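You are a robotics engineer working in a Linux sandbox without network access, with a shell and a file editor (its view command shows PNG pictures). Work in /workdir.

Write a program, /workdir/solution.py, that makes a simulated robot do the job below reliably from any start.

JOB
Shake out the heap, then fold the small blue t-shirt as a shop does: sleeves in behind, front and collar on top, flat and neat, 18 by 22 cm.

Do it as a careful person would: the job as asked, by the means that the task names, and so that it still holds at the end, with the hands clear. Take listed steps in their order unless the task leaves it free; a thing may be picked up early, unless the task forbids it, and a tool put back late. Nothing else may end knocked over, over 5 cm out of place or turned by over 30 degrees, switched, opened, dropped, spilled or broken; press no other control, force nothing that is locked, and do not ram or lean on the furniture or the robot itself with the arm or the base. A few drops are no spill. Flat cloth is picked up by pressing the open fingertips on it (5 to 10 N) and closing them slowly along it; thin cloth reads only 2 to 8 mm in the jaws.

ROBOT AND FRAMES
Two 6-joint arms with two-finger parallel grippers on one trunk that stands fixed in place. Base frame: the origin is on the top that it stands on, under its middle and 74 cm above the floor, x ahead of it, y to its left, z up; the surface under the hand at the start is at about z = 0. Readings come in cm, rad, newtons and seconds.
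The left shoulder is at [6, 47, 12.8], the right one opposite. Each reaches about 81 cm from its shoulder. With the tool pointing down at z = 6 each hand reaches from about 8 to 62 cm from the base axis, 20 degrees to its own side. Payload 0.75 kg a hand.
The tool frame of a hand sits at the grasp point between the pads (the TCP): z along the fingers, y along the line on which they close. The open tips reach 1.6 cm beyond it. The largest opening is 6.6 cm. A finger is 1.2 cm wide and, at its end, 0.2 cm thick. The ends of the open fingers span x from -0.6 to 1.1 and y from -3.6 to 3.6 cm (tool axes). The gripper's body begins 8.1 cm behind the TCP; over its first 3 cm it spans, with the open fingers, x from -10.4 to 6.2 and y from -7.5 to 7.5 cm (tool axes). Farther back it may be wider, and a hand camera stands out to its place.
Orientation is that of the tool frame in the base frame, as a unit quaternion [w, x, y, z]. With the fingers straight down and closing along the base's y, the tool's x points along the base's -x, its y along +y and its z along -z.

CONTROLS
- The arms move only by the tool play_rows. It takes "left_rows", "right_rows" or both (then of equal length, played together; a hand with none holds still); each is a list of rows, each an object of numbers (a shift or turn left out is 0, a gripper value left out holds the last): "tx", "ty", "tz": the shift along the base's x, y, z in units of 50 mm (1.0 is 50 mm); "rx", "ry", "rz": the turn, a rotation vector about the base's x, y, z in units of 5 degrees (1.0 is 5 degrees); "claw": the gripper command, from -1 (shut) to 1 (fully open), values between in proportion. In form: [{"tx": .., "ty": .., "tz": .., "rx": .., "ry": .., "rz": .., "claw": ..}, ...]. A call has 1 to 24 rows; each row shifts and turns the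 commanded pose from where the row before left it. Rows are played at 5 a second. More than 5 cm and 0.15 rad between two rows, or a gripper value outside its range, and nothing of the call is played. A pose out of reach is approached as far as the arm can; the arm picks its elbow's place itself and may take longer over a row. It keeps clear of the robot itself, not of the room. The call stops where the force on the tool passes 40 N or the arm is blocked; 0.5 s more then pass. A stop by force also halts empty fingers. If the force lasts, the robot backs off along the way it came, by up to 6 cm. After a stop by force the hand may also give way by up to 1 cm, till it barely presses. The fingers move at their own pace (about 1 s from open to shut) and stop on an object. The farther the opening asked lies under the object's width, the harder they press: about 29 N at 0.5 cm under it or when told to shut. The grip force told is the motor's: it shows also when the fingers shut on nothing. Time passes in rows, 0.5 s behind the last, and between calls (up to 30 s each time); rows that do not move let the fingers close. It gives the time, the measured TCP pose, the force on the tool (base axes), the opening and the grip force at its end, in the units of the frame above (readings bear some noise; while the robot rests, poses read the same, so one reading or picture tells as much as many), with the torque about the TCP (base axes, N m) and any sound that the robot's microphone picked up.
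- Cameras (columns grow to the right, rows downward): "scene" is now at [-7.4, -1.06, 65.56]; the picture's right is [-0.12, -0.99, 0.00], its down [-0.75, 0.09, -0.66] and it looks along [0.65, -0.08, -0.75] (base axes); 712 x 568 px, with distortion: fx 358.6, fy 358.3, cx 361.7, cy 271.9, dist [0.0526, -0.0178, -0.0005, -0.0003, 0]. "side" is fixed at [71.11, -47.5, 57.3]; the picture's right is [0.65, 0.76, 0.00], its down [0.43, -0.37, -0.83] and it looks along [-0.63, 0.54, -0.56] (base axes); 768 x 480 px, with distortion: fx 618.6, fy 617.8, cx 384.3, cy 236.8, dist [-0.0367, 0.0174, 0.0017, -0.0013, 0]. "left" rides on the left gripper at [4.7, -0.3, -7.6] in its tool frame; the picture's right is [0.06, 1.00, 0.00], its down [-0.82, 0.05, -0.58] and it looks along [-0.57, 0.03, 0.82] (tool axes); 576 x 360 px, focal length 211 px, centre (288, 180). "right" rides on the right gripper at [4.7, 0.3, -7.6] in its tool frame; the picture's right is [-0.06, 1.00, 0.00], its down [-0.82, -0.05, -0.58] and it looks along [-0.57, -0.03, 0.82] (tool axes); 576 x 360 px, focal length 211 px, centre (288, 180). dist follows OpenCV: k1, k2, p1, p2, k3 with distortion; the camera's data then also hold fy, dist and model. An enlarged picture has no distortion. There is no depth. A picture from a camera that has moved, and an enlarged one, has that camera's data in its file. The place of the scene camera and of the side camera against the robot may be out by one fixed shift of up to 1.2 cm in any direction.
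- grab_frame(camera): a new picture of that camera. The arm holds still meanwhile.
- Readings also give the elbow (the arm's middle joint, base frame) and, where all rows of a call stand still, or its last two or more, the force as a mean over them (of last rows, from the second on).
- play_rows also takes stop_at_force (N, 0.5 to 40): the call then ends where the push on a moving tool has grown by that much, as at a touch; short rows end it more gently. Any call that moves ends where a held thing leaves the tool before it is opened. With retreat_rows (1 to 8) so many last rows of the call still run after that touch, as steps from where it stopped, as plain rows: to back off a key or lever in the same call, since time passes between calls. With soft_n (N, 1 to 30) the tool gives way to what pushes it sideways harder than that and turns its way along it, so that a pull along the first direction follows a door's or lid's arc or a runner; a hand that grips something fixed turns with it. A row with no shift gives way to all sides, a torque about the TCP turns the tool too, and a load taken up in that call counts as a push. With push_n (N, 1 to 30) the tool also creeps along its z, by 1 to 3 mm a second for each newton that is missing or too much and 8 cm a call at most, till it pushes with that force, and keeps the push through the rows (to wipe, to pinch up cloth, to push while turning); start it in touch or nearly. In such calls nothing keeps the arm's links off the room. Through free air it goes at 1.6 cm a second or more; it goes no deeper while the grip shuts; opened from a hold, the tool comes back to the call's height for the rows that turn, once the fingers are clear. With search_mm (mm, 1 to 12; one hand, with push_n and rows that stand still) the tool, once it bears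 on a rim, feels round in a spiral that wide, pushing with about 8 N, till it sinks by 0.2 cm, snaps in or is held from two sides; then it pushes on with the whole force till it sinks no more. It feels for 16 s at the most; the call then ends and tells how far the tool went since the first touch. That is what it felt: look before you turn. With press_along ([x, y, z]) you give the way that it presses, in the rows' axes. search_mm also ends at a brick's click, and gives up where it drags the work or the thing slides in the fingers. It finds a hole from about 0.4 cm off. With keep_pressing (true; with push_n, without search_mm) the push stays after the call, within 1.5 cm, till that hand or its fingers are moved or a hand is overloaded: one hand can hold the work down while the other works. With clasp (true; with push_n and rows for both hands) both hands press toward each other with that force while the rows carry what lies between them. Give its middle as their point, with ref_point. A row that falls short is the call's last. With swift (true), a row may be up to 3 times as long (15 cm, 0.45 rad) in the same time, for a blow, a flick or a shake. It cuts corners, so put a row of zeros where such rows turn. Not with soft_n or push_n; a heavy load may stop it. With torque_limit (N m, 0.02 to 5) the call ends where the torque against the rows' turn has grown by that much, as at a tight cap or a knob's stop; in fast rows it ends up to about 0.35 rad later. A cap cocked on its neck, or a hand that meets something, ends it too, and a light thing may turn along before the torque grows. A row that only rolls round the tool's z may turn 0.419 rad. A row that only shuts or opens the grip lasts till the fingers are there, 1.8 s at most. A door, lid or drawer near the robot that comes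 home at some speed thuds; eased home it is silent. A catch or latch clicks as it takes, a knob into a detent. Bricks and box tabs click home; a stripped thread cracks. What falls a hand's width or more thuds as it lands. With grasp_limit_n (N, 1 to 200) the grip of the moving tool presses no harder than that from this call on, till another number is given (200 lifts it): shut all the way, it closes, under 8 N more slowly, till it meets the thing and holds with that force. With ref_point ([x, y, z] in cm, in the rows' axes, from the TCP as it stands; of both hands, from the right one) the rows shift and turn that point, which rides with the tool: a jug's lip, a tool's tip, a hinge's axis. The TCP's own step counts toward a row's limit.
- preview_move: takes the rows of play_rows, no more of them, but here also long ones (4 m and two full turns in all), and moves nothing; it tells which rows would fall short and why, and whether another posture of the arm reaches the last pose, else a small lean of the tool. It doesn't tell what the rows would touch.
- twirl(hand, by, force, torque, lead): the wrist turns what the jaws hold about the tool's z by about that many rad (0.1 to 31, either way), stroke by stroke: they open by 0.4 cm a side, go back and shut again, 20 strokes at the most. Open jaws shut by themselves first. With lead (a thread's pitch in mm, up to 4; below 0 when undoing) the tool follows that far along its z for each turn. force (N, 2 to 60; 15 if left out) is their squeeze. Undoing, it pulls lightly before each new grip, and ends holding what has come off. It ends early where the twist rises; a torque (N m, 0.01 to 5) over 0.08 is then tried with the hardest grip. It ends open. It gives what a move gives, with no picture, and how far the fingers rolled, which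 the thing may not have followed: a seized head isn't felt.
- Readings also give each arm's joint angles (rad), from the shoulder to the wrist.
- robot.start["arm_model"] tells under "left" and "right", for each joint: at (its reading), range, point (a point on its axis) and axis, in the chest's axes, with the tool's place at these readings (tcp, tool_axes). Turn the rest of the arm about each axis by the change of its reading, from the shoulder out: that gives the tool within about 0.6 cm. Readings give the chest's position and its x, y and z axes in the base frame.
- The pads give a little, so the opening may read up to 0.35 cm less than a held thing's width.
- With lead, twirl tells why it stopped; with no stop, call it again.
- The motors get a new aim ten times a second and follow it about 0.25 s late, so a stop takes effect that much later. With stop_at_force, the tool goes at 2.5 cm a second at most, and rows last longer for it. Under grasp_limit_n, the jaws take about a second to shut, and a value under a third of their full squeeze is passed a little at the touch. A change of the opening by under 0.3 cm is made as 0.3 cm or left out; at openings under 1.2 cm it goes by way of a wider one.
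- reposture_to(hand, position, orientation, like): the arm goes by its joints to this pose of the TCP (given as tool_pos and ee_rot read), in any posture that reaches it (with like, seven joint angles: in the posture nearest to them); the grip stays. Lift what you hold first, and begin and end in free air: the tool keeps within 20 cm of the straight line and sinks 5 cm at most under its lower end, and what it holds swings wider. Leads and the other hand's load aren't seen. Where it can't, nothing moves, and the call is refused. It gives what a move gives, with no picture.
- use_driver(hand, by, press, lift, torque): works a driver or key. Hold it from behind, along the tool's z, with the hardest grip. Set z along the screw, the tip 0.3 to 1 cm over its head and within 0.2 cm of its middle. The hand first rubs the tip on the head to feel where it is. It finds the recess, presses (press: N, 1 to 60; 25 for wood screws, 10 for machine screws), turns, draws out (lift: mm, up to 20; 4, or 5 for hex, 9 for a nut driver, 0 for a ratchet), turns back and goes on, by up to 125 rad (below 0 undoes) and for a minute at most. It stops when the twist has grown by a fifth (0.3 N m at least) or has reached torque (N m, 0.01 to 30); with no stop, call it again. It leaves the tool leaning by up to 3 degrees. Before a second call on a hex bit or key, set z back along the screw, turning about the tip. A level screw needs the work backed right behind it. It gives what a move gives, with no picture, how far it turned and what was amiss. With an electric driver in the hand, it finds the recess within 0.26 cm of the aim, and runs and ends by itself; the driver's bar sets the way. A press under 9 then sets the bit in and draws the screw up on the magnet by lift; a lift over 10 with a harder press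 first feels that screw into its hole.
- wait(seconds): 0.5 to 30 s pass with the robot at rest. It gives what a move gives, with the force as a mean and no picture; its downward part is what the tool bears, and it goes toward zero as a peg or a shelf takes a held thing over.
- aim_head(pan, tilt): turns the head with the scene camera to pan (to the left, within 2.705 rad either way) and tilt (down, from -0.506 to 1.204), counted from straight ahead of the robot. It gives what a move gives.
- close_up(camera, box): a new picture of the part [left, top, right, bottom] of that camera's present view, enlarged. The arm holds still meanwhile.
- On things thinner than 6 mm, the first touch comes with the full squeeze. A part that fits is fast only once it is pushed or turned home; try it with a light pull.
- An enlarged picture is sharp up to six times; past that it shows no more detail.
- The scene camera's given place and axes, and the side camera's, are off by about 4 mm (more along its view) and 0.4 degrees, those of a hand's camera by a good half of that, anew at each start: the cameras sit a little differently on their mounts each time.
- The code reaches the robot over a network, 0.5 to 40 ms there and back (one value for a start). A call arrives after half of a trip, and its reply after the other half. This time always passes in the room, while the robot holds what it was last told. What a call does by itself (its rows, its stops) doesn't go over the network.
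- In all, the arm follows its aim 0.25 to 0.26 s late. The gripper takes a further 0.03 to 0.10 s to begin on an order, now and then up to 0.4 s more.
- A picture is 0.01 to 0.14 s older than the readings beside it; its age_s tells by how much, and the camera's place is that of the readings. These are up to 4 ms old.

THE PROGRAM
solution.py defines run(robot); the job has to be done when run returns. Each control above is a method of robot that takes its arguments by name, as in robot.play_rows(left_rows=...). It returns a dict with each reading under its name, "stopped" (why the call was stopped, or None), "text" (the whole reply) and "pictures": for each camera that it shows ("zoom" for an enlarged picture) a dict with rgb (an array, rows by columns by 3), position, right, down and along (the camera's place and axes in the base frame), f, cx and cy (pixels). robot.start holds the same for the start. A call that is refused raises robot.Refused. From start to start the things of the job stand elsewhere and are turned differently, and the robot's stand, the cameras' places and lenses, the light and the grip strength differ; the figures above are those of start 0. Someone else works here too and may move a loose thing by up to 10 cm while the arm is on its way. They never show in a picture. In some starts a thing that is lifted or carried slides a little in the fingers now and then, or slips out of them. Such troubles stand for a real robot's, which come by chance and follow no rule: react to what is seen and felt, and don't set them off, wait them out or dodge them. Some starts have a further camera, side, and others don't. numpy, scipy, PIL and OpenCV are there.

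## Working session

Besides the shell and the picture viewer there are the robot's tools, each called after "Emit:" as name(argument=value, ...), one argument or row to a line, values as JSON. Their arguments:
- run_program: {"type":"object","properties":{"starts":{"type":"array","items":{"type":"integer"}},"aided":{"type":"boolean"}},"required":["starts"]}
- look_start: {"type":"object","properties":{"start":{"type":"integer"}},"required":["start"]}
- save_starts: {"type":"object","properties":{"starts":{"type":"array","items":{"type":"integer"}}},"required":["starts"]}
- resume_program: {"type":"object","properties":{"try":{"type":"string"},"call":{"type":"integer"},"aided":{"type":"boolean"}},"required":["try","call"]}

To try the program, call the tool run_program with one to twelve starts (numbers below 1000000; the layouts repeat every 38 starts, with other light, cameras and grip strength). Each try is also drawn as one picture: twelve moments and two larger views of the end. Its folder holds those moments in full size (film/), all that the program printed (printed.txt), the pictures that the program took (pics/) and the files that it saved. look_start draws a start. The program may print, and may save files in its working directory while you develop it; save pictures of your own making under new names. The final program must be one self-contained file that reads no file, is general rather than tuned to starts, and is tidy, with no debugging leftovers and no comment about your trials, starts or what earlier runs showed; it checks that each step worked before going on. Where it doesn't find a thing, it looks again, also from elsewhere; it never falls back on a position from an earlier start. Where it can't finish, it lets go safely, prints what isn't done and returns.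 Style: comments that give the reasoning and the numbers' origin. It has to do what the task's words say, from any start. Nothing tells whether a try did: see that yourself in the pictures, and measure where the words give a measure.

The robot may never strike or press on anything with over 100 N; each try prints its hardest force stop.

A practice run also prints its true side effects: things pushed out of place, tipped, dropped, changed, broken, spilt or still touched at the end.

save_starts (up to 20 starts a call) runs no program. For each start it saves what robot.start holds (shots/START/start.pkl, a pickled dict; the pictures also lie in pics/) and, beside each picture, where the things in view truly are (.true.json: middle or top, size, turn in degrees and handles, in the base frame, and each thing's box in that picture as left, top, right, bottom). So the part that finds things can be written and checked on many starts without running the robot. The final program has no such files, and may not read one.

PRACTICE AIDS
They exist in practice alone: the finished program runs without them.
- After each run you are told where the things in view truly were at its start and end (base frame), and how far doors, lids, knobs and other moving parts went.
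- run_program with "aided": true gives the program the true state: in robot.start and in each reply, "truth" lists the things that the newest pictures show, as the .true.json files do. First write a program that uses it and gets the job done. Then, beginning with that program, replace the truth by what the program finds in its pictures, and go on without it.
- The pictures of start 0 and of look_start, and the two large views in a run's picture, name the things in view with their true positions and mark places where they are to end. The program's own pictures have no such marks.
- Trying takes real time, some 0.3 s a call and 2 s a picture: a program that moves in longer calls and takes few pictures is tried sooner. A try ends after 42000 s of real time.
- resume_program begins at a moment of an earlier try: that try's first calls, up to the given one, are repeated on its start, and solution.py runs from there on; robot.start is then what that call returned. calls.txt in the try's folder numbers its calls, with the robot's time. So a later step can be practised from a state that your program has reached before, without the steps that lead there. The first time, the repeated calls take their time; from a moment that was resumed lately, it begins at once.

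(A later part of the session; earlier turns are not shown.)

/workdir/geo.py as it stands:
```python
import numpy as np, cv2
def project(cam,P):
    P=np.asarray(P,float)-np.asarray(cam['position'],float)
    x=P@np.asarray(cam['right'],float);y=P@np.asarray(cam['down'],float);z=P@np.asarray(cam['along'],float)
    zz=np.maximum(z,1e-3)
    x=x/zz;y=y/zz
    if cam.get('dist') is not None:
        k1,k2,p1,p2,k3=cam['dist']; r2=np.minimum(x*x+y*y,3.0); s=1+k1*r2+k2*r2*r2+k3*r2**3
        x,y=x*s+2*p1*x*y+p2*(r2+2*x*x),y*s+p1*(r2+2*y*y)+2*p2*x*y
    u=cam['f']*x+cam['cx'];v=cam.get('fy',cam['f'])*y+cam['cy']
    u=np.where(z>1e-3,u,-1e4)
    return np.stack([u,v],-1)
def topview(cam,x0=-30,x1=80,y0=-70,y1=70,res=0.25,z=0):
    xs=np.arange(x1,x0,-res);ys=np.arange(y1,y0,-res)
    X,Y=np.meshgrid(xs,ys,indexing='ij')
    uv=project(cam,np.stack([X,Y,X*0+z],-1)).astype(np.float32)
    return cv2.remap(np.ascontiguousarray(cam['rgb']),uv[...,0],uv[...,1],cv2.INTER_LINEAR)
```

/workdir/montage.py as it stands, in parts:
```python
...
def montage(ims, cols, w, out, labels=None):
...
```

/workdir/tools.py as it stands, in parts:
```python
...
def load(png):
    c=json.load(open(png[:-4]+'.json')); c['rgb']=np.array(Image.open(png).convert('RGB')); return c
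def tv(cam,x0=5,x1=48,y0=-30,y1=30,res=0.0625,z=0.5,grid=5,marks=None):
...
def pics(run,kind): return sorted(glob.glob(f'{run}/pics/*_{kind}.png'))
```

```bash
cd /workdir; ls runs/007_start10 runs/007_start10/pics runs/007_start10/film; cat runs/007_start10/log.txt | cut -c1-330; cat montage.py; cat src/table.py; ls v | head -80
```

```text
runs/007_start10:
calls.txt
film
film.png
log.txt
pics
printed.txt
solution.py

runs/007_start10/film:
00_0s.png
01_7s.png
02_14s.png
03_21s.png
04_34s.png
05_43s.png
06_54s.png
07_61s.png
08_70s.png
09_79s.png
10_89s.png
11_94s.png

runs/007_start10/pics:
000_left.json
000_left.png
000_right.json
000_right.png
000_scene.json
000_scene.png
000_side.json
000_side.png
003_scene.json
003_scene.png
004_zoom.json
004_zoom.png
006_left.json
006_left.png
007_right.json
007_right.png
008_scene.json
008_scene.png
012_left.json
012_left.png
013_right.json
013_right.png
014_scene.json
014_scene.png
016_scene.json
016_scene.png
020_scene.json
020_scene.png
021_zoom.json
021_zoom.png
023_left.json
023_left.png
024_right.json
024_right.png
025_scene.json
025_scene.png
029_left.json
029_left.png
030_right.json
030_right.png
031_scene.json
031_scene.png
035_scene.json
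035_scene.png
036_zoom.json
036_zoom.png
038_left.json
038_left.png
039_right.json
039_right.png
040_scene.json
040_scene.png
044_scene.json
044_scene.png
045_side.json
045_side.png
047_scene.json
047_scene.png
049_scene.json
049_scene.png
050_zoom.json
050_zoom.png
052_left.json
052_left.png
053_right.json
053_right.png
054_scene.json
054_scene.png
057_scene.json
057_scene.png
058_side.json
058_side.png
060_scene.json
060_scene.png
062_scene.json
062_scene.png
063_zoom.json
063_zoom.png
065_left.json
065_left.png
066_right.json
066_right.png
067_scene.json
067_scene.png
071_scene.json
071_scene.png
072_side.json
072_side.png
074_scene.json
074_scene.png
076_scene.json
076_scene.png
077_zoom.json
077_zoom.png
078_side.json
078_side.png
variant 2 shake 0 push 1 opening 5.4 a 8.0
[1] t=2.2 real=7 park stop=None L [26.14, 40.12, 24.64] cmd[26.0, 40.0, 24.0] F[3.0, -0.3, 1.1] w6.61 g0.1 R [26.17, -39.92, 24.25] cmd[26.0, -40.0, 24.0] F[3.1, 0.7, 1.5] w6.61 g0.1
[3] pic scene [{'name': 'small blue t-shirt', 'centre': [33.9, -10.1, 2.8], 'corners': [[29.0, 0.0, 1.1], [21.4, -12.6, 0.8], [39.0, -18.6, 3.8], [45.8, -11.5, 1.3]], 'top_z': 7.3, 'own_corners': [[40.1, -8.1, 0.2], [32.9, -2.4, 0.2], [28.8, -1.9, 0.1], [42.1, -14.5, 0.1]], 'lies_open': 0.2, 'neck': [24.4, -14.0, 0.2]}]
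heap area 304 rect [17.8 22.8]
pair [([28.8, -1.9], [0.0, -5.0]), ([42.1, -14.5], [0.0, 5.0])] 3.0
[5] t=7.0 real=80 descend stop=None L [28.72, -1.61, 2.04] cmd[28.8, -1.9, 1.2] F[-0.4, -0.3, 5.1] w5.51 g0.0 R [42.0, -14.67, 1.86] cmd[42.1, -14.5, 1.2] F[0.4, 0.9, 2.3] w5.49 g0.0
[8] pic scene [{'name': 'small blue t-shirt', 'centre': [34.1, -10.3, 2.5], 'corners': [[29.1, -0.2, 1.2], [21.5, -12.6, 0.8], [39.2, -18.7, 1.0], [45.5, -11.7, 1.4]], 'top_z': 7.1, 'own_corners': [[40.1, -8.1, 0.2], [32.9, -2.4, 0.4], [28.9, -2.0, 0.1], [42.1, -14.5, 0.1]], 'lies_open': 0.2, 'neck': [24.4, -14.0, 0.2]}]
[9] t=9.6 real=413 close stop=None L [28.91, -1.46, 1.95] cmd[28.8, -1.9, 1.2] F[-0.7, 3.2, 3.6] w0.32 g21.5 R [41.88, -14.68, 1.66] cmd[42.1, -14.5, 1.2] F[-1.0, -1.8, 6.2] w0.47 g21.8
[10] t=12.5 real=670 lift stop=None L [35.94, 17.93, 41.69] cmd[36.0, 18.0, 41.0] F[-4.5, 1.8, -4.3] w0.32 g22.6 R [35.8, -21.86, 41.24] cmd[36.0, -22.0, 41.0] F[-3.2, -3.2, -6.4] w0.22 g22.0
[13] pic scene [{'name': 'small blue t-shirt', 'centre': [37.5, -4.7, 27.8], 'corners': [[35.7, 17.6, 40.3], [36.7, -24.0, 36.3], [46.5, -16.8, 12.1], [37.0, 17.1, 39.6]], 'top_z': 41.7, 'own_corners': [[46.5, -16.8, 12.1], [35.7, 4.7, 9.2], [36.7, 16.2, 40.4], [37.9, -24.3, 36.2]], 'lies_open': 0.28, 'neck': [34.9, -2.5, 24.8]}
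[14] t=14.1 real=778 shake stop=None L [40.35, 18.16, 39.6] cmd[44.0, 18.0, 38.0] F[-1.7, 1.1, -1.4] w0.32 g21.9 R [42.83, -21.99, 38.4] cmd[44.0, -22.0, 38.0] F[-2.2, -1.1, -1.8] w0.22 g22.4
     | left hand out of reach, approached as far as the arm can: row 2 (row 2: joint 5 at its end (1 is at the shoulder); short by 3.7 cm and 0.0 rad)
     | right hand out of reach, approached as far as the arm can: row 2 (row 2: joint 5 at its end (1 is at the shoulder); short by 1.1 cm and 0.0 rad)
[15] pic scene [{'name': 'small blue t-shirt', 'centre': [43.2, -4.1, 24.9], 'corners': [[40.2, 17.9, 38.4], [43.5, -23.4, 35.6], [50.0, -19.4, 7.9], [41.5, 17.4, 37.7]], 'top_z': 39.7, 'own_corners': [[49.2, -20.1, 7.7], [43.9, 10.2, 6.1], [41.2, 16.5, 38.4], [45.8, -23.5, 33.5]], 'lies_open': 0.24, 'neck': [40.7, -1.9, 22.4]}]
[16] t=17.7 real=1017 lay stop=None L [15.08, 18.08, 3.26] cmd[15.0, 18.0, 3.0] F[1.4, 0.3, 1.2] w0.31 g21.8 R [13.89, -22.15, 3.97] cmd[15.0, -22.0, 3.0] F[0.3, 0.2, 2.1] w0.22 g21.6
[17] t=21.2 real=1123 release stop=None L [25.74, 39.82, 23.61] cmd[26.0, 40.0, 24.0] F[-1.1, 1.1, -1.9] w3.51 g0.0 R [24.69, -39.9, 24.62] cmd[26.0, -40.0, 24.0] F[-1.4, 0.0, -2.2] w3.51 g0.0
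[18] pic scene [{'name': 'small blue t-shirt', 'centre': [26.3, -5.3, 0.7], 'corners': [[16.6, 19.8, 0.8], [12.7, -25.8, 0.2], [41.4, -25.0, 0.3], [47.4, 6.3, 0.9]], 'top_z': 2.8, 'own_corners': [[41.4, -25.0, 0.3], [47.2, 5.6, 0.2], [17.1, 18.4, 0.1], [17.0, -25.7, 0.1]], 'lies_open': 0.72, 'neck': [25.4, -2.3, 0.2]}]
first lay area 1047 rect [45.8 32.6]
pair [([46.9, 5.5], [0.0, 0.0]), ([41.1, -21.9], [0.0, 0.0])] 5.7
[20] t=25.1 real=1165 descend stop=None L [46.63, 5.56, 2.02] cmd[46.9, 5.5, 1.2] F[1.8, -1.6, 17.9] w5.47 g1.4 R [39.91, -22.3, 2.16] cmd[41.1, -21.9, 1.2] F[0.5, 0.3, 1.2] w5.42 g0.0
[23] pic scene [{'name': 'small blue t-shirt', 'centre': [26.3, -5.3, 0.7], 'corners': [[16.6, 19.8, 0.8], [12.7, -25.8, 0.2], [41.4, -25.0, 0.3], [47.3, 6.2, 1.2]], 'top_z': 2.8, 'own_corners': [[41.4, -25.0, 0.3], [47.2, 5.8, 0.2], [17.1, 18.4, 0.1], [17.0, -25.7, 0.1]], 'lies_open': 0.72, 'neck': [25.4, -2.3, 0.2]}]
[24] t=30.9 real=1459 close stop=None L [46.47, 5.46, 1.97] cmd[46.9, 5.5, 1.2] F[1.5, -2.1, 10.2] w0.45 g5.8 R [39.7, -22.1, 1.61] cmd[41.1, -21.9, 1.2] F[-0.8, -0.3, 7.3] w0.4 g22.1
[25] t=33.6 real=1584 lift stop=None L [36.53, 11.22, 44.23] cmd[36.0, 12.0, 46.0] F[0.4, 0.5, -3.1] w0.34 g3.6 R [34.87, -16.13, 46.1] cmd[36.0, -16.0, 46.0] F[-2.6, -3.2, -5.0] w0.38 g21.6
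[28] pic scene [{'name': 'small blue t-shirt', 'centre': [36.7, -4.5, 23.6], 'corners': [[33.7, 12.1, 8.6], [33.1, -20.5, 10.1], [41.2, -22.3, 13.9], [40.5, 11.1, 9.7]], 'top_z': 46.7, 'own_corners': [[35.1, -17.7, 44.2], [36.8, 10.2, 43.3], [39.6, 11.8, 9.3], [40.3, -22.4, 12.8]], 'lies_open': 0.18, 'neck': [39.3, -5.6, 3.7]}]
[29] t=38.3 real=1800 lay stop=None L [10.87, 12.12, 3.27] cmd[11.0, 12.0, 3.0] F[-0.3, -0.1, 2.2] w0.38 g3.8 R [9.9, -16.19, 3.67] cmd[11.0, -16.0, 3.0] F[0.6, 0.2, 1.9] w0.38 g22.2
[30] t=42.6 real=1874 release stop=None L [25.51, 39.89, 23.57] cmd[26.0, 40.0, 24.0] F[0.4, 0.0, -1.5] w3.47 g0.0 R [24.61, -39.97, 24.25] cmd[26.0, -40.0, 24.0] F[-2.3, 0.1, -2.2] w3.47 g0.0
[31] pic scene [{'name': 'small blue t-shirt', 'centre': [29.3, -2.9, 0.6], 'corners': [[8.6, 12.7, 1.6], [8.0, -18.5, 1.1], [38.3, -22.8, 0.2], [41.1, 20.7, 0.3]], 'top_z': 2.8, 'own_corners': [[9.0, -18.9, 0.8], [10.1, 12.1, 1.9], [41.8, 19.7, 0.1], [35.8, -21.7, 0.1]], 'lies_open': 0.89, 'neck': [49.5, -3.5, 0.2]}]
flat area 1324 rect [43.4 42.2]
pair [([41.4, 20.3], [0.0, 0.0]), ([13.0, 13.3], [15.0, -20.0])] 16.1
fold {'left': np.float64(15.7501693995581), 'right': np.float64(8.708581256752456)}
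[33] t=46.5 real=1903 descend stop=None L [41.15, 20.33, 1.87] cmd[41.4, 20.3, 1.2] F[0.2, 0.7, 6.8] w5.35 g0.1 R [11.97, 12.85, 1.98] cmd[13.0, 13.3, 1.2] F[-0.6, -8.7, 8.1] w5.42 g1.0
[36] pic scene [{'name': 'small blue t-shirt', 'centre': [29.3, -2.9, 0.6], 'corners': [[8.4, 12.8, 1.4], [8.0, -18.5, 1.1], [38.3, -22.8, 0.2], [41.9, 19.8, 0.1]], 'top_z': 2.8, 'own_corners': [[9.0, -18.9, 0.8], [9.9, 12.1, 1.6], [41.9, 19.8, 0.1], [35.8, -21.7, 0.1]], 'lies_open': 0.89, 'neck': [49.5, -3.5, 0.2]}]
[37] t=52.2 real=2043 close stop=None L [41.05, 20.1, 1.89] cmd[41.4, 20.3, 1.2] F[1.7, -1.7, 8.9] w0.83 g4.6 R [12.06, 13.12, 1.98] cmd[13.0, 13.3, 1.2] F[1.2, -0.6, 9.1] w0.34 g22.3
[38] t=54.4 real=2088 fold up stop=None L [40.99, 6.23, 11.95] cmd[41.3, 5.8, 12.5] F[-4.2, 5.2, -1.4] w0.25 g19.0 R [11.85, 5.44, 5.63] cmd[13.0, 5.8, 8.0] F[0.8, 5.8, -1.0] w0.34 g22.4
[39] pic scene [{'name': 'small blue t-shirt', 'centre': [28.5, -3.2, 1.5], 'corners': [[8.8, 6.3, 3.9], [7.1, -16.5, 1.0], [37.5, -23.0, 0.6], [45.3, 10.5, 0.7]], 'top_z': 11.9, 'own_corners': [[8.1, -16.8, 0.8], [8.8, 5.8, 4.8], [41.8, 6.0, 10.3], [35.4, -21.6, 0.1]], 'lies_open': 0.69, 'neck': [48.5, -1.8, 0.2]}]
[41] t=56.5 real=2137 fold down stop=None L [40.95, -8.27, 2.45] cmd[41.3, -8.7, 3.0] F[-3.8, 7.6, 1.8] w0.25 g18.8 R [11.91, -1.93, 2.47] cmd[13.0, -1.6, 3.0] F[-0.2, 5.1, 6.7] w0.36 g21.7
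[42] pic scene [{'name': 'small blue t-shirt', 'centre': [28.4, -6.3, 0.7], 'corners': [[6.9, 1.1, 1.1], [7.1, -17.0, 0.9], [37.5, -23.1, 0.6], [49.4, 3.4, 0.5]], 'top_z': 3.3, 'own_corners': [[8.1, -17.2, 0.7], [9.9, -1.4, 3.1], [42.1, -8.8, 1.1], [35.3, -21.6, 0.1]], 'lies_open': 0.58, 'neck': [48.3, -1.7, 0.2]}]
[43] t=60.9 real=2199 release stop=None L [25.79, 39.98, 23.74] cmd[26.0, 40.0, 24.0] F[2.1, -0.4, 2.6] w5.35 g0.1 R [24.8, -40.02, 23.47] cmd[26.0, -40.0, 24.0] F[-0.1, -0.2, -3.0] w5.44 g0.2
[44] pic scene [{'name': 'small blue t-shirt', 'centre': [28.1, -5.0, 0.7], 'corners': [[6.7, 3.3, 1.2], [6.6, -15.6, 1.0], [36.9, -22.6, 0.9], [49.1, 4.7, 0.5]], 'top_z': 4.6, 'own_corners': [[7.6, -15.9, 0.8], [8.8, -1.3, 4.6], [40.7, -8.4, 2.2], [35.4, -21.1, 0.1]], 'lies_open': 0.6, 'neck': [48.0, -0.4, 0.2]}]
side left area 877 rect [28.  42.4]
pair [([11.2, -13.9], [-30.0, -15.0]), ([34.2, -19.7], [0.0, 0.0])] 9.7
fold {'left': np.float64(2.495834762736205), 'right': np.float64(8.210768738809932)}
[46] t=65.0 real=2217 descend stop=None L [10.86, -13.92, 2.56] cmd[11.2, -13.9, 1.2] F[-1.5, -2.9, 17.4] w5.42 g1.4 R [33.18, -20.12, 1.58] cmd[34.2, -19.7, 1.2] F[1.4, 0.1, 4.0] w5.42 g0.0
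[49] pic scene [{'name': 'small blue t-shirt', 'centre': [28.1, -5.0, 0.7], 'corners': [[6.7, 3.2, 1.2], [6.7, -15.8, 1.0], [36.9, -22.6, 1.1], [49.1, 4.7, 0.5]], 'top_z': 4.6, 'own_corners': [[7.7, -16.1, 0.8], [8.8, -1.4, 4.6], [40.7, -8.4, 2.2], [35.4, -21.1, 0.1]], 'lies_open': 0.6, 'neck': [48.0, -0.4, 0.2]}]
[50] t=67.3 real=2263 close stop=None L [11.08, -13.7, 2.48] cmd[11.2, -13.9, 1.2] F[1.5, 3.1, 9.4] w0.32 g22.0 R [33.04, -19.9, 1.64] cmd[34.2, -19.7, 1.2] F[0.9, 1.3, 6.7] w0.29 g22.2
[51] t=68.7 real=2288 fold up stop=None L [10.88, -11.89, 2.67] cmd[11.2, -12.7, 5.3] F[0.4, -9.0, 0.1] w0.32 g22.0 R [33.11, -13.33, 7.81] cmd[34.2, -12.7, 7.6] F[-3.1, -4.0, -0.7] w0.27 g21.8
[52] pic scene [{'name': 'small blue t-shirt', 'centre': [27.2, -5.9, 1.3], 'corners': [[5.8, 1.0, 1.1], [5.3, -13.2, 0.9], [41.2, -15.6, 1.6], [47.8, 3.9, 0.5]], 'top_z': 8.7, 'own_corners': [[9.6, -13.3, 1.0], [8.0, -3.3, 4.5], [39.8, -9.8, 2.2], [32.5, -17.7, 5.9]], 'lies_open': 0.5, 'neck': [46.8, -1.5, 0.2]}]
[54] t=70.0 real=2316 fold down stop=None L [10.86, -11.01, 2.48] cmd[11.2, -11.4, 3.0] F[0.4, -4.7, 8.2] w0.32 g22.1 R [33.05, -6.59, 3.13] cmd[34.2, -5.8, 3.0] F[-1.7, -2.3, -0.4] w0.27 g21.4
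[55] pic scene [{'name': 'small blue t-shirt', 'centre': [27.1, -5.1, 1.0], 'corners': [[5.8, 1.1, 1.1], [5.4, -12.2, 1.2], [44.0, -10.8, 1.4], [47.8, 3.9, 0.5]], 'top_z': 4.9, 'own_corners': [[9.7, -12.5, 1.1], [8.0, -3.2, 4.5], [39.6, -9.5, 2.2], [31.7, -9.6, 3.9]], 'lies_open': 0.45, 'neck': [46.8, -1.5, 0.2]}]
[56] t=74.6 real=2359 release stop=None L [25.58, 40.02, 23.83] cmd[26.0, 40.0, 24.0] F[0.7, -0.7, -1.8] w5.44 g0.0 R [25.28, -40.35, 24.08] cmd[26.0, -40.0, 24.0] F[2.7, 1.3, 1.4] w5.44 g0.1
[57] pic scene [{'name': 'small blue t-shirt', 'centre': [27.2, -5.2, 1.0], 'corners': [[6.1, 1.5, 1.1], [6.2, -13.6, 0.5], [43.5, -11.8, 1.1], [47.8, 3.9, 0.5]], 'top_z': 4.5, 'own_corners': [[6.9, -14.2, 1.2], [8.3, -2.6, 4.5], [39.6, -9.8, 2.2], [30.5, -12.0, 3.2]], 'lies_open': 0.47, 'neck': [46.8, -1.5, 0.2]}]
side right area 680 rect [42.6 20. ]
pair [([46.1, 3.0], [0.0, 5.0]), ([43.7, -11.0], [0.0, 5.0])] 2.8
[59] t=79.3 real=2381 descend stop=None L [45.66, 3.27, 2.17] cmd[46.1, 3.0, 1.2] F[2.8, -0.7, 17.5] w5.47 g0.8 R [42.89, -11.61, 1.59] cmd[43.7, -11.0, 1.2] F[0.6, 0.4, 2.1] w5.44 g0.1
[62] pic scene [{'name': 'small blue t-shirt', 'centre': [27.2, -5.2, 0.9], 'corners': [[6.1, 1.5, 1.1], [6.2, -13.6, 0.5], [42.9, -12.9, 0.9], [47.8, 3.8, 0.2]], 'top_z': 4.5, 'own_corners': [[6.9, -14.2, 1.2], [8.3, -2.6, 4.5], [39.7, -9.8, 1.9], [30.5, -12.0, 3.2]], 'lies_open': 0.47, 'neck': [46.9, -1.7, 0.2]}]
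[63] t=85.0 real=2503 close stop=None L [45.27, 3.13, 2.21] cmd[46.1, 3.0, 1.2] F[-1.0, -1.3, 7.6] w0.49 g13.3 R [42.66, -11.22, 1.54] cmd[43.7, -11.0, 1.2] F[2.2, 3.2, 9.2] w0.65 g4.9
[64] t=87.2 real=2552 fold up stop=None L [26.49, 3.71, 11.65] cmd[26.9, 3.1, 13.0] F[2.8, -5.5, 1.7] w0.41 g22.3 R [24.75, -11.33, 12.27] cmd[25.6, -11.0, 13.0] F[1.4, 4.3, 0.6] w0.23 g22.1
[65] pic scene [{'name': 'small blue t-shirt', 'centre': [22.8, -5.3, 3.0], 'corners': [[7.3, 1.5, 1.1], [7.0, -15.5, 0.4], [30.3, -14.3, 2.4], [30.8, 3.8, 2.4]], 'top_z': 13.3, 'own_corners': [[7.4, -15.9, 1.4], [9.5, -2.8, 4.5], [20.8, -9.0, 3.1], [26.9, -14.2, 1.4]], 'lies_open': 0.31, 'neck': [27.3, -0.2, 11.0]}]
[67] t=89.3 real=2612 fold down stop=None L [7.28, 3.58, 5.11] cmd[7.6, 3.1, 4.5] F[0.7, -1.2, 2.3] w0.41 g22.0 R [6.86, -11.36, 5.32] cmd[7.6, -10.9, 4.5] F[0.4, 0.6, 1.3] w0.23 g21.2
[68] pic scene [{'name': 'small blue t-shirt', 'centre': [14.0, -5.3, 1.9], 'corners': [[7.2, 5.2, 3.4], [5.0, -15.6, 0.4], [22.4, -14.7, 1.6], [22.5, 3.7, 2.5]], 'top_z': 6.7, 'own_corners': [[5.4, -16.1, 1.3], [6.6, -2.7, 2.5], [12.8, -9.4, 0.8], [16.0, -16.3, 0.3]], 'lies_open': 0.26, 'neck': [7.7, -0.5, 4.5]}]
[69] t=94.2 real=2713 release stop=None L [25.56, 40.42, 24.12] cmd[26.0, 40.0, 24.0] F[0.3, -0.2, -2.5] w5.44 g0.1 R [25.08, -40.26, 24.22] cmd[26.0, -40.0, 24.0] F[-2.3, -0.2, -2.7] w5.42 g0.0
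[70] pic scene [{'name': 'small blue t-shirt', 'centre': [14.0, -5.3, 1.7], 'corners': [[4.0, 5.2, 3.3], [4.9, -15.6, 0.4], [22.5, -14.6, 1.4], [22.7, 3.7, 2.4]], 'top_z': 5.4, 'own_corners': [[5.3, -16.0, 1.4], [6.9, -2.4, 2.0], [12.8, -9.5, 0.8], [16.0, -16.2, 0.4]], 'lies_open': 0.28, 'neck': [5.0, -1.2, 3.7]}]
end area 342 rect [22.1 21.8]
import sys, numpy as np
from PIL import Image, ImageDraw
def montage(ims, cols, w, out, labels=None):
    ims=[Image.open(i).convert('RGB') if isinstance(i,str) else (Image.fromarray(i) if isinstance(i,np.ndarray) else i) for i in ims]
    h=max(int(i.height*w/i.width) for i in ims)
    rows=(len(ims)+cols-1)//cols
    M=Image.new('RGB',(cols*w,rows*h))
    for k,i in enumerate(ims):
        t=i.resize((w,int(i.height*w/i.width)),Image.LANCZOS)
        if labels: ImageDraw.Draw(t).text((3,3),str(labels[k]),fill=(255,255,0))
        M.paste(t,((k%cols)*w,(k//cols)*h))
    M.save(out)
if __name__=='__main__':
    out,cols,w=sys.argv[1],int(sys.argv[2]),int(sys.argv[3])
    fs=sys.argv[4:]
    montage(fs,cols,w,out,[f.split('/')[-1] for f in fs])

def table_outline(cam):
    """Convex outline of the table top (cm), grown from the wood around the camera post."""
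    top = cv2.GaussianBlur(top_view(cam, 0.0), (0, 0), 1.5).astype(np.float32)
    r, g, b = top[..., 0], top[..., 1], top[..., 2]
    ring = (np.hypot(GX, GY) > 9) & (np.hypot(GX, GY) < 28) & (GX > 0) & (r > b + 10)
    level = np.median(r[ring])
    warm = (r - b) / (r + 1)
    glare = (g > 235) & (r >= b)
    wood = (r > 0.55 * level) & (g > 0.66 * r) & ((warm > 0.6 * np.median(warm[ring])) | glare)
    wood = ndimage.binary_opening(wood, iterations=6)
    lab, _ = ndimage.label(wood)
    own = lab == np.argmax(np.bincount(lab[ring & wood]))
    hull = cv2.convexHull(points(own).astype(np.float32))
    return cv2.approxPolyDP(hull, 0.7, True)[:, 0].astype(float)
a.png
b.png
```

```bash
cd /workdir; python3 - <<'E'
from tools import *
ims=[]
for r in ['007_start10','007_start26']:
    for p in pics('runs/'+r,'zoom'):
        ims.append(tv(load(p),0,56,-32,28,0.1,grid=10))
montage(ims,4,480,'v/a.png')
E
cat runs/007_start10/calls.txt | head -30
```

```text
1 2.2 s play_rows
2 3.3 s aim_head
3 3.3 s grab_frame
4 3.3 s close_up
5 7.0 s play_rows
6 7.0 s grab_frame
7 7.0 s grab_frame
8 7.0 s grab_frame
9 9.6 s play_rows
10 12.5 s play_rows
11 12.5 s grab_frame
12 12.5 s grab_frame
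13 12.5 s grab_frame
14 14.1 s play_rows
15 14.2 s grab_frame
16 17.7 s play_rows
17 21.2 s play_rows
18 21.2 s grab_frame
19 21.3 s close_up
20 25.1 s play_rows
21 25.1 s grab_frame
22 25.1 s grab_frame
23 25.1 s grab_frame
24 30.9 s play_rows
25 33.6 s play_rows
26 33.6 s grab_frame
27 33.6 s grab_frame
28 33.6 s grab_frame
29 38.3 s play_rows
30 42.6 s play_rows
```

View /workdir/v/a.png

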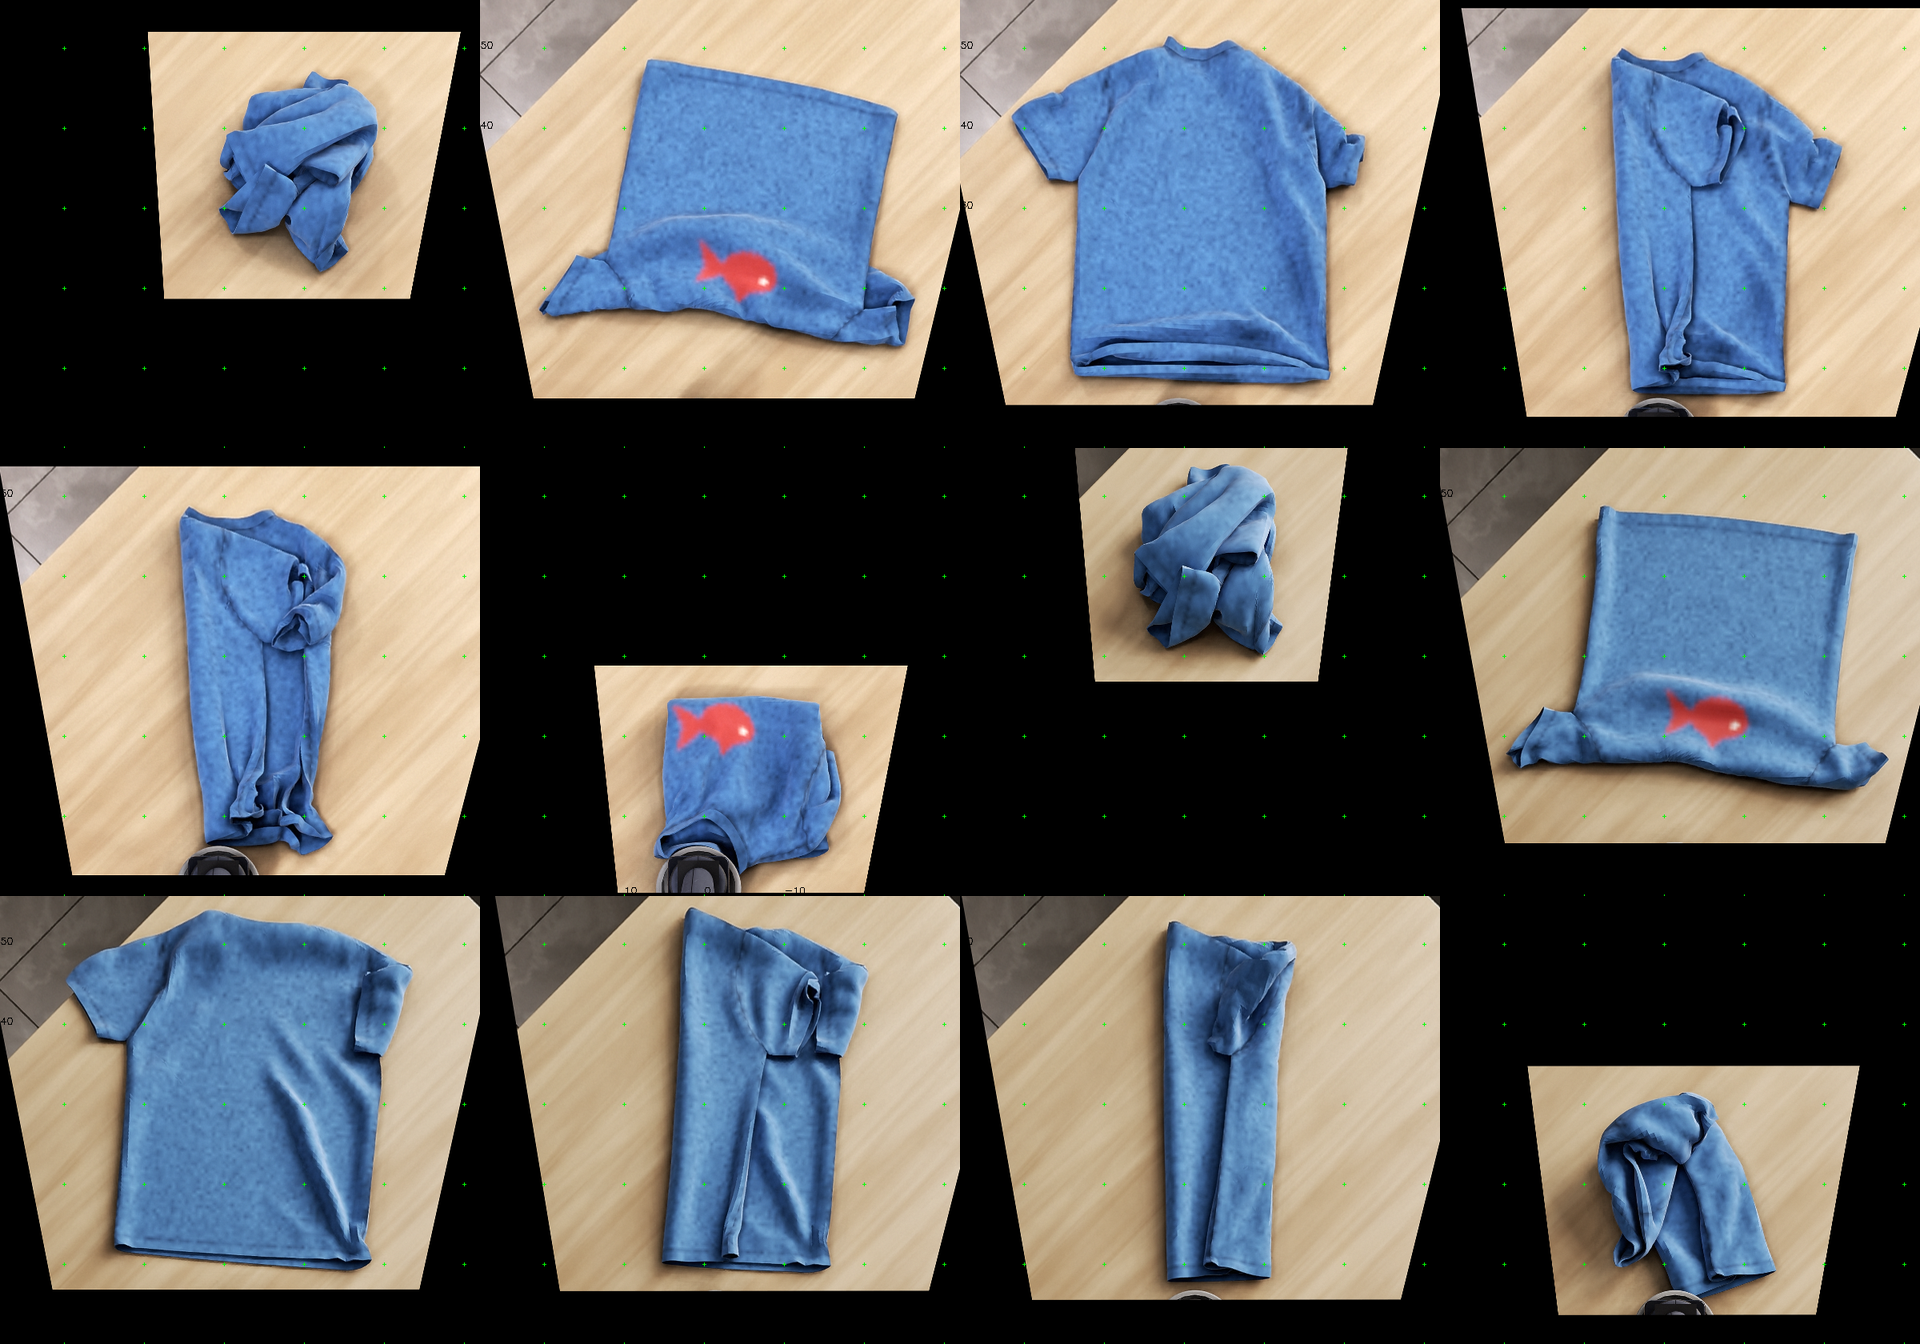

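```bash
cd /workdir; grep -h -i -E "stretch" runs/006_start*/printed.txt runs/005_start7/printed.txt | cut -c1-260 | head -30; grep -h "     |" runs/007*/log.txt | cut -c1-150 | sed -E 's/[0-9]+(\.[0-9]+)?/N/g' | sort | uniq -c | sort -rn | head -30
python3 - <<'E'
from tools import *
ims=[];lab=[]
for r in sorted(glob.glob('runs/007*')):
    z=pics(r,'zoom')
    if len(z)>2: ims.append(tv(load(z[2]),0,60,-32,28,0.125,grid=10)); lab.append(r[9:])
montage(ims,4,480,'v/a.png',lab)
E
```

```text
     10      | right hand out of reach, approached as far as the arm can: row N (row N: joint N at its end (N is at the shoulder); short by N cm and N rad
     10      | left hand out of reach, approached as far as the arm can: row N (row N: the arm is stretched; short by N cm and N rad)
      6      | left hand out of reach, approached as far as the arm can: row N (row N: joint N at its end (N is at the shoulder); short by N cm and N rad)
      3      | the left forearm leant on something, up to N N
      3      | stopped in row N (left hand): the held thing left the tool; the commanded pose is now the measured one
      3      | left hand out of reach, approached as far as the arm can: row N (row N: the arm would meet the robot's body; short by N cm and N rad)
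      2      | right hand out of reach, approached as far as the arm can: row N (row N: the arm would meet the robot's body; short by N cm and N rad)
      1      | right hand out of reach, approached as far as the arm can: row N (row N: the arm is stretched; short by N cm and N rad)
```

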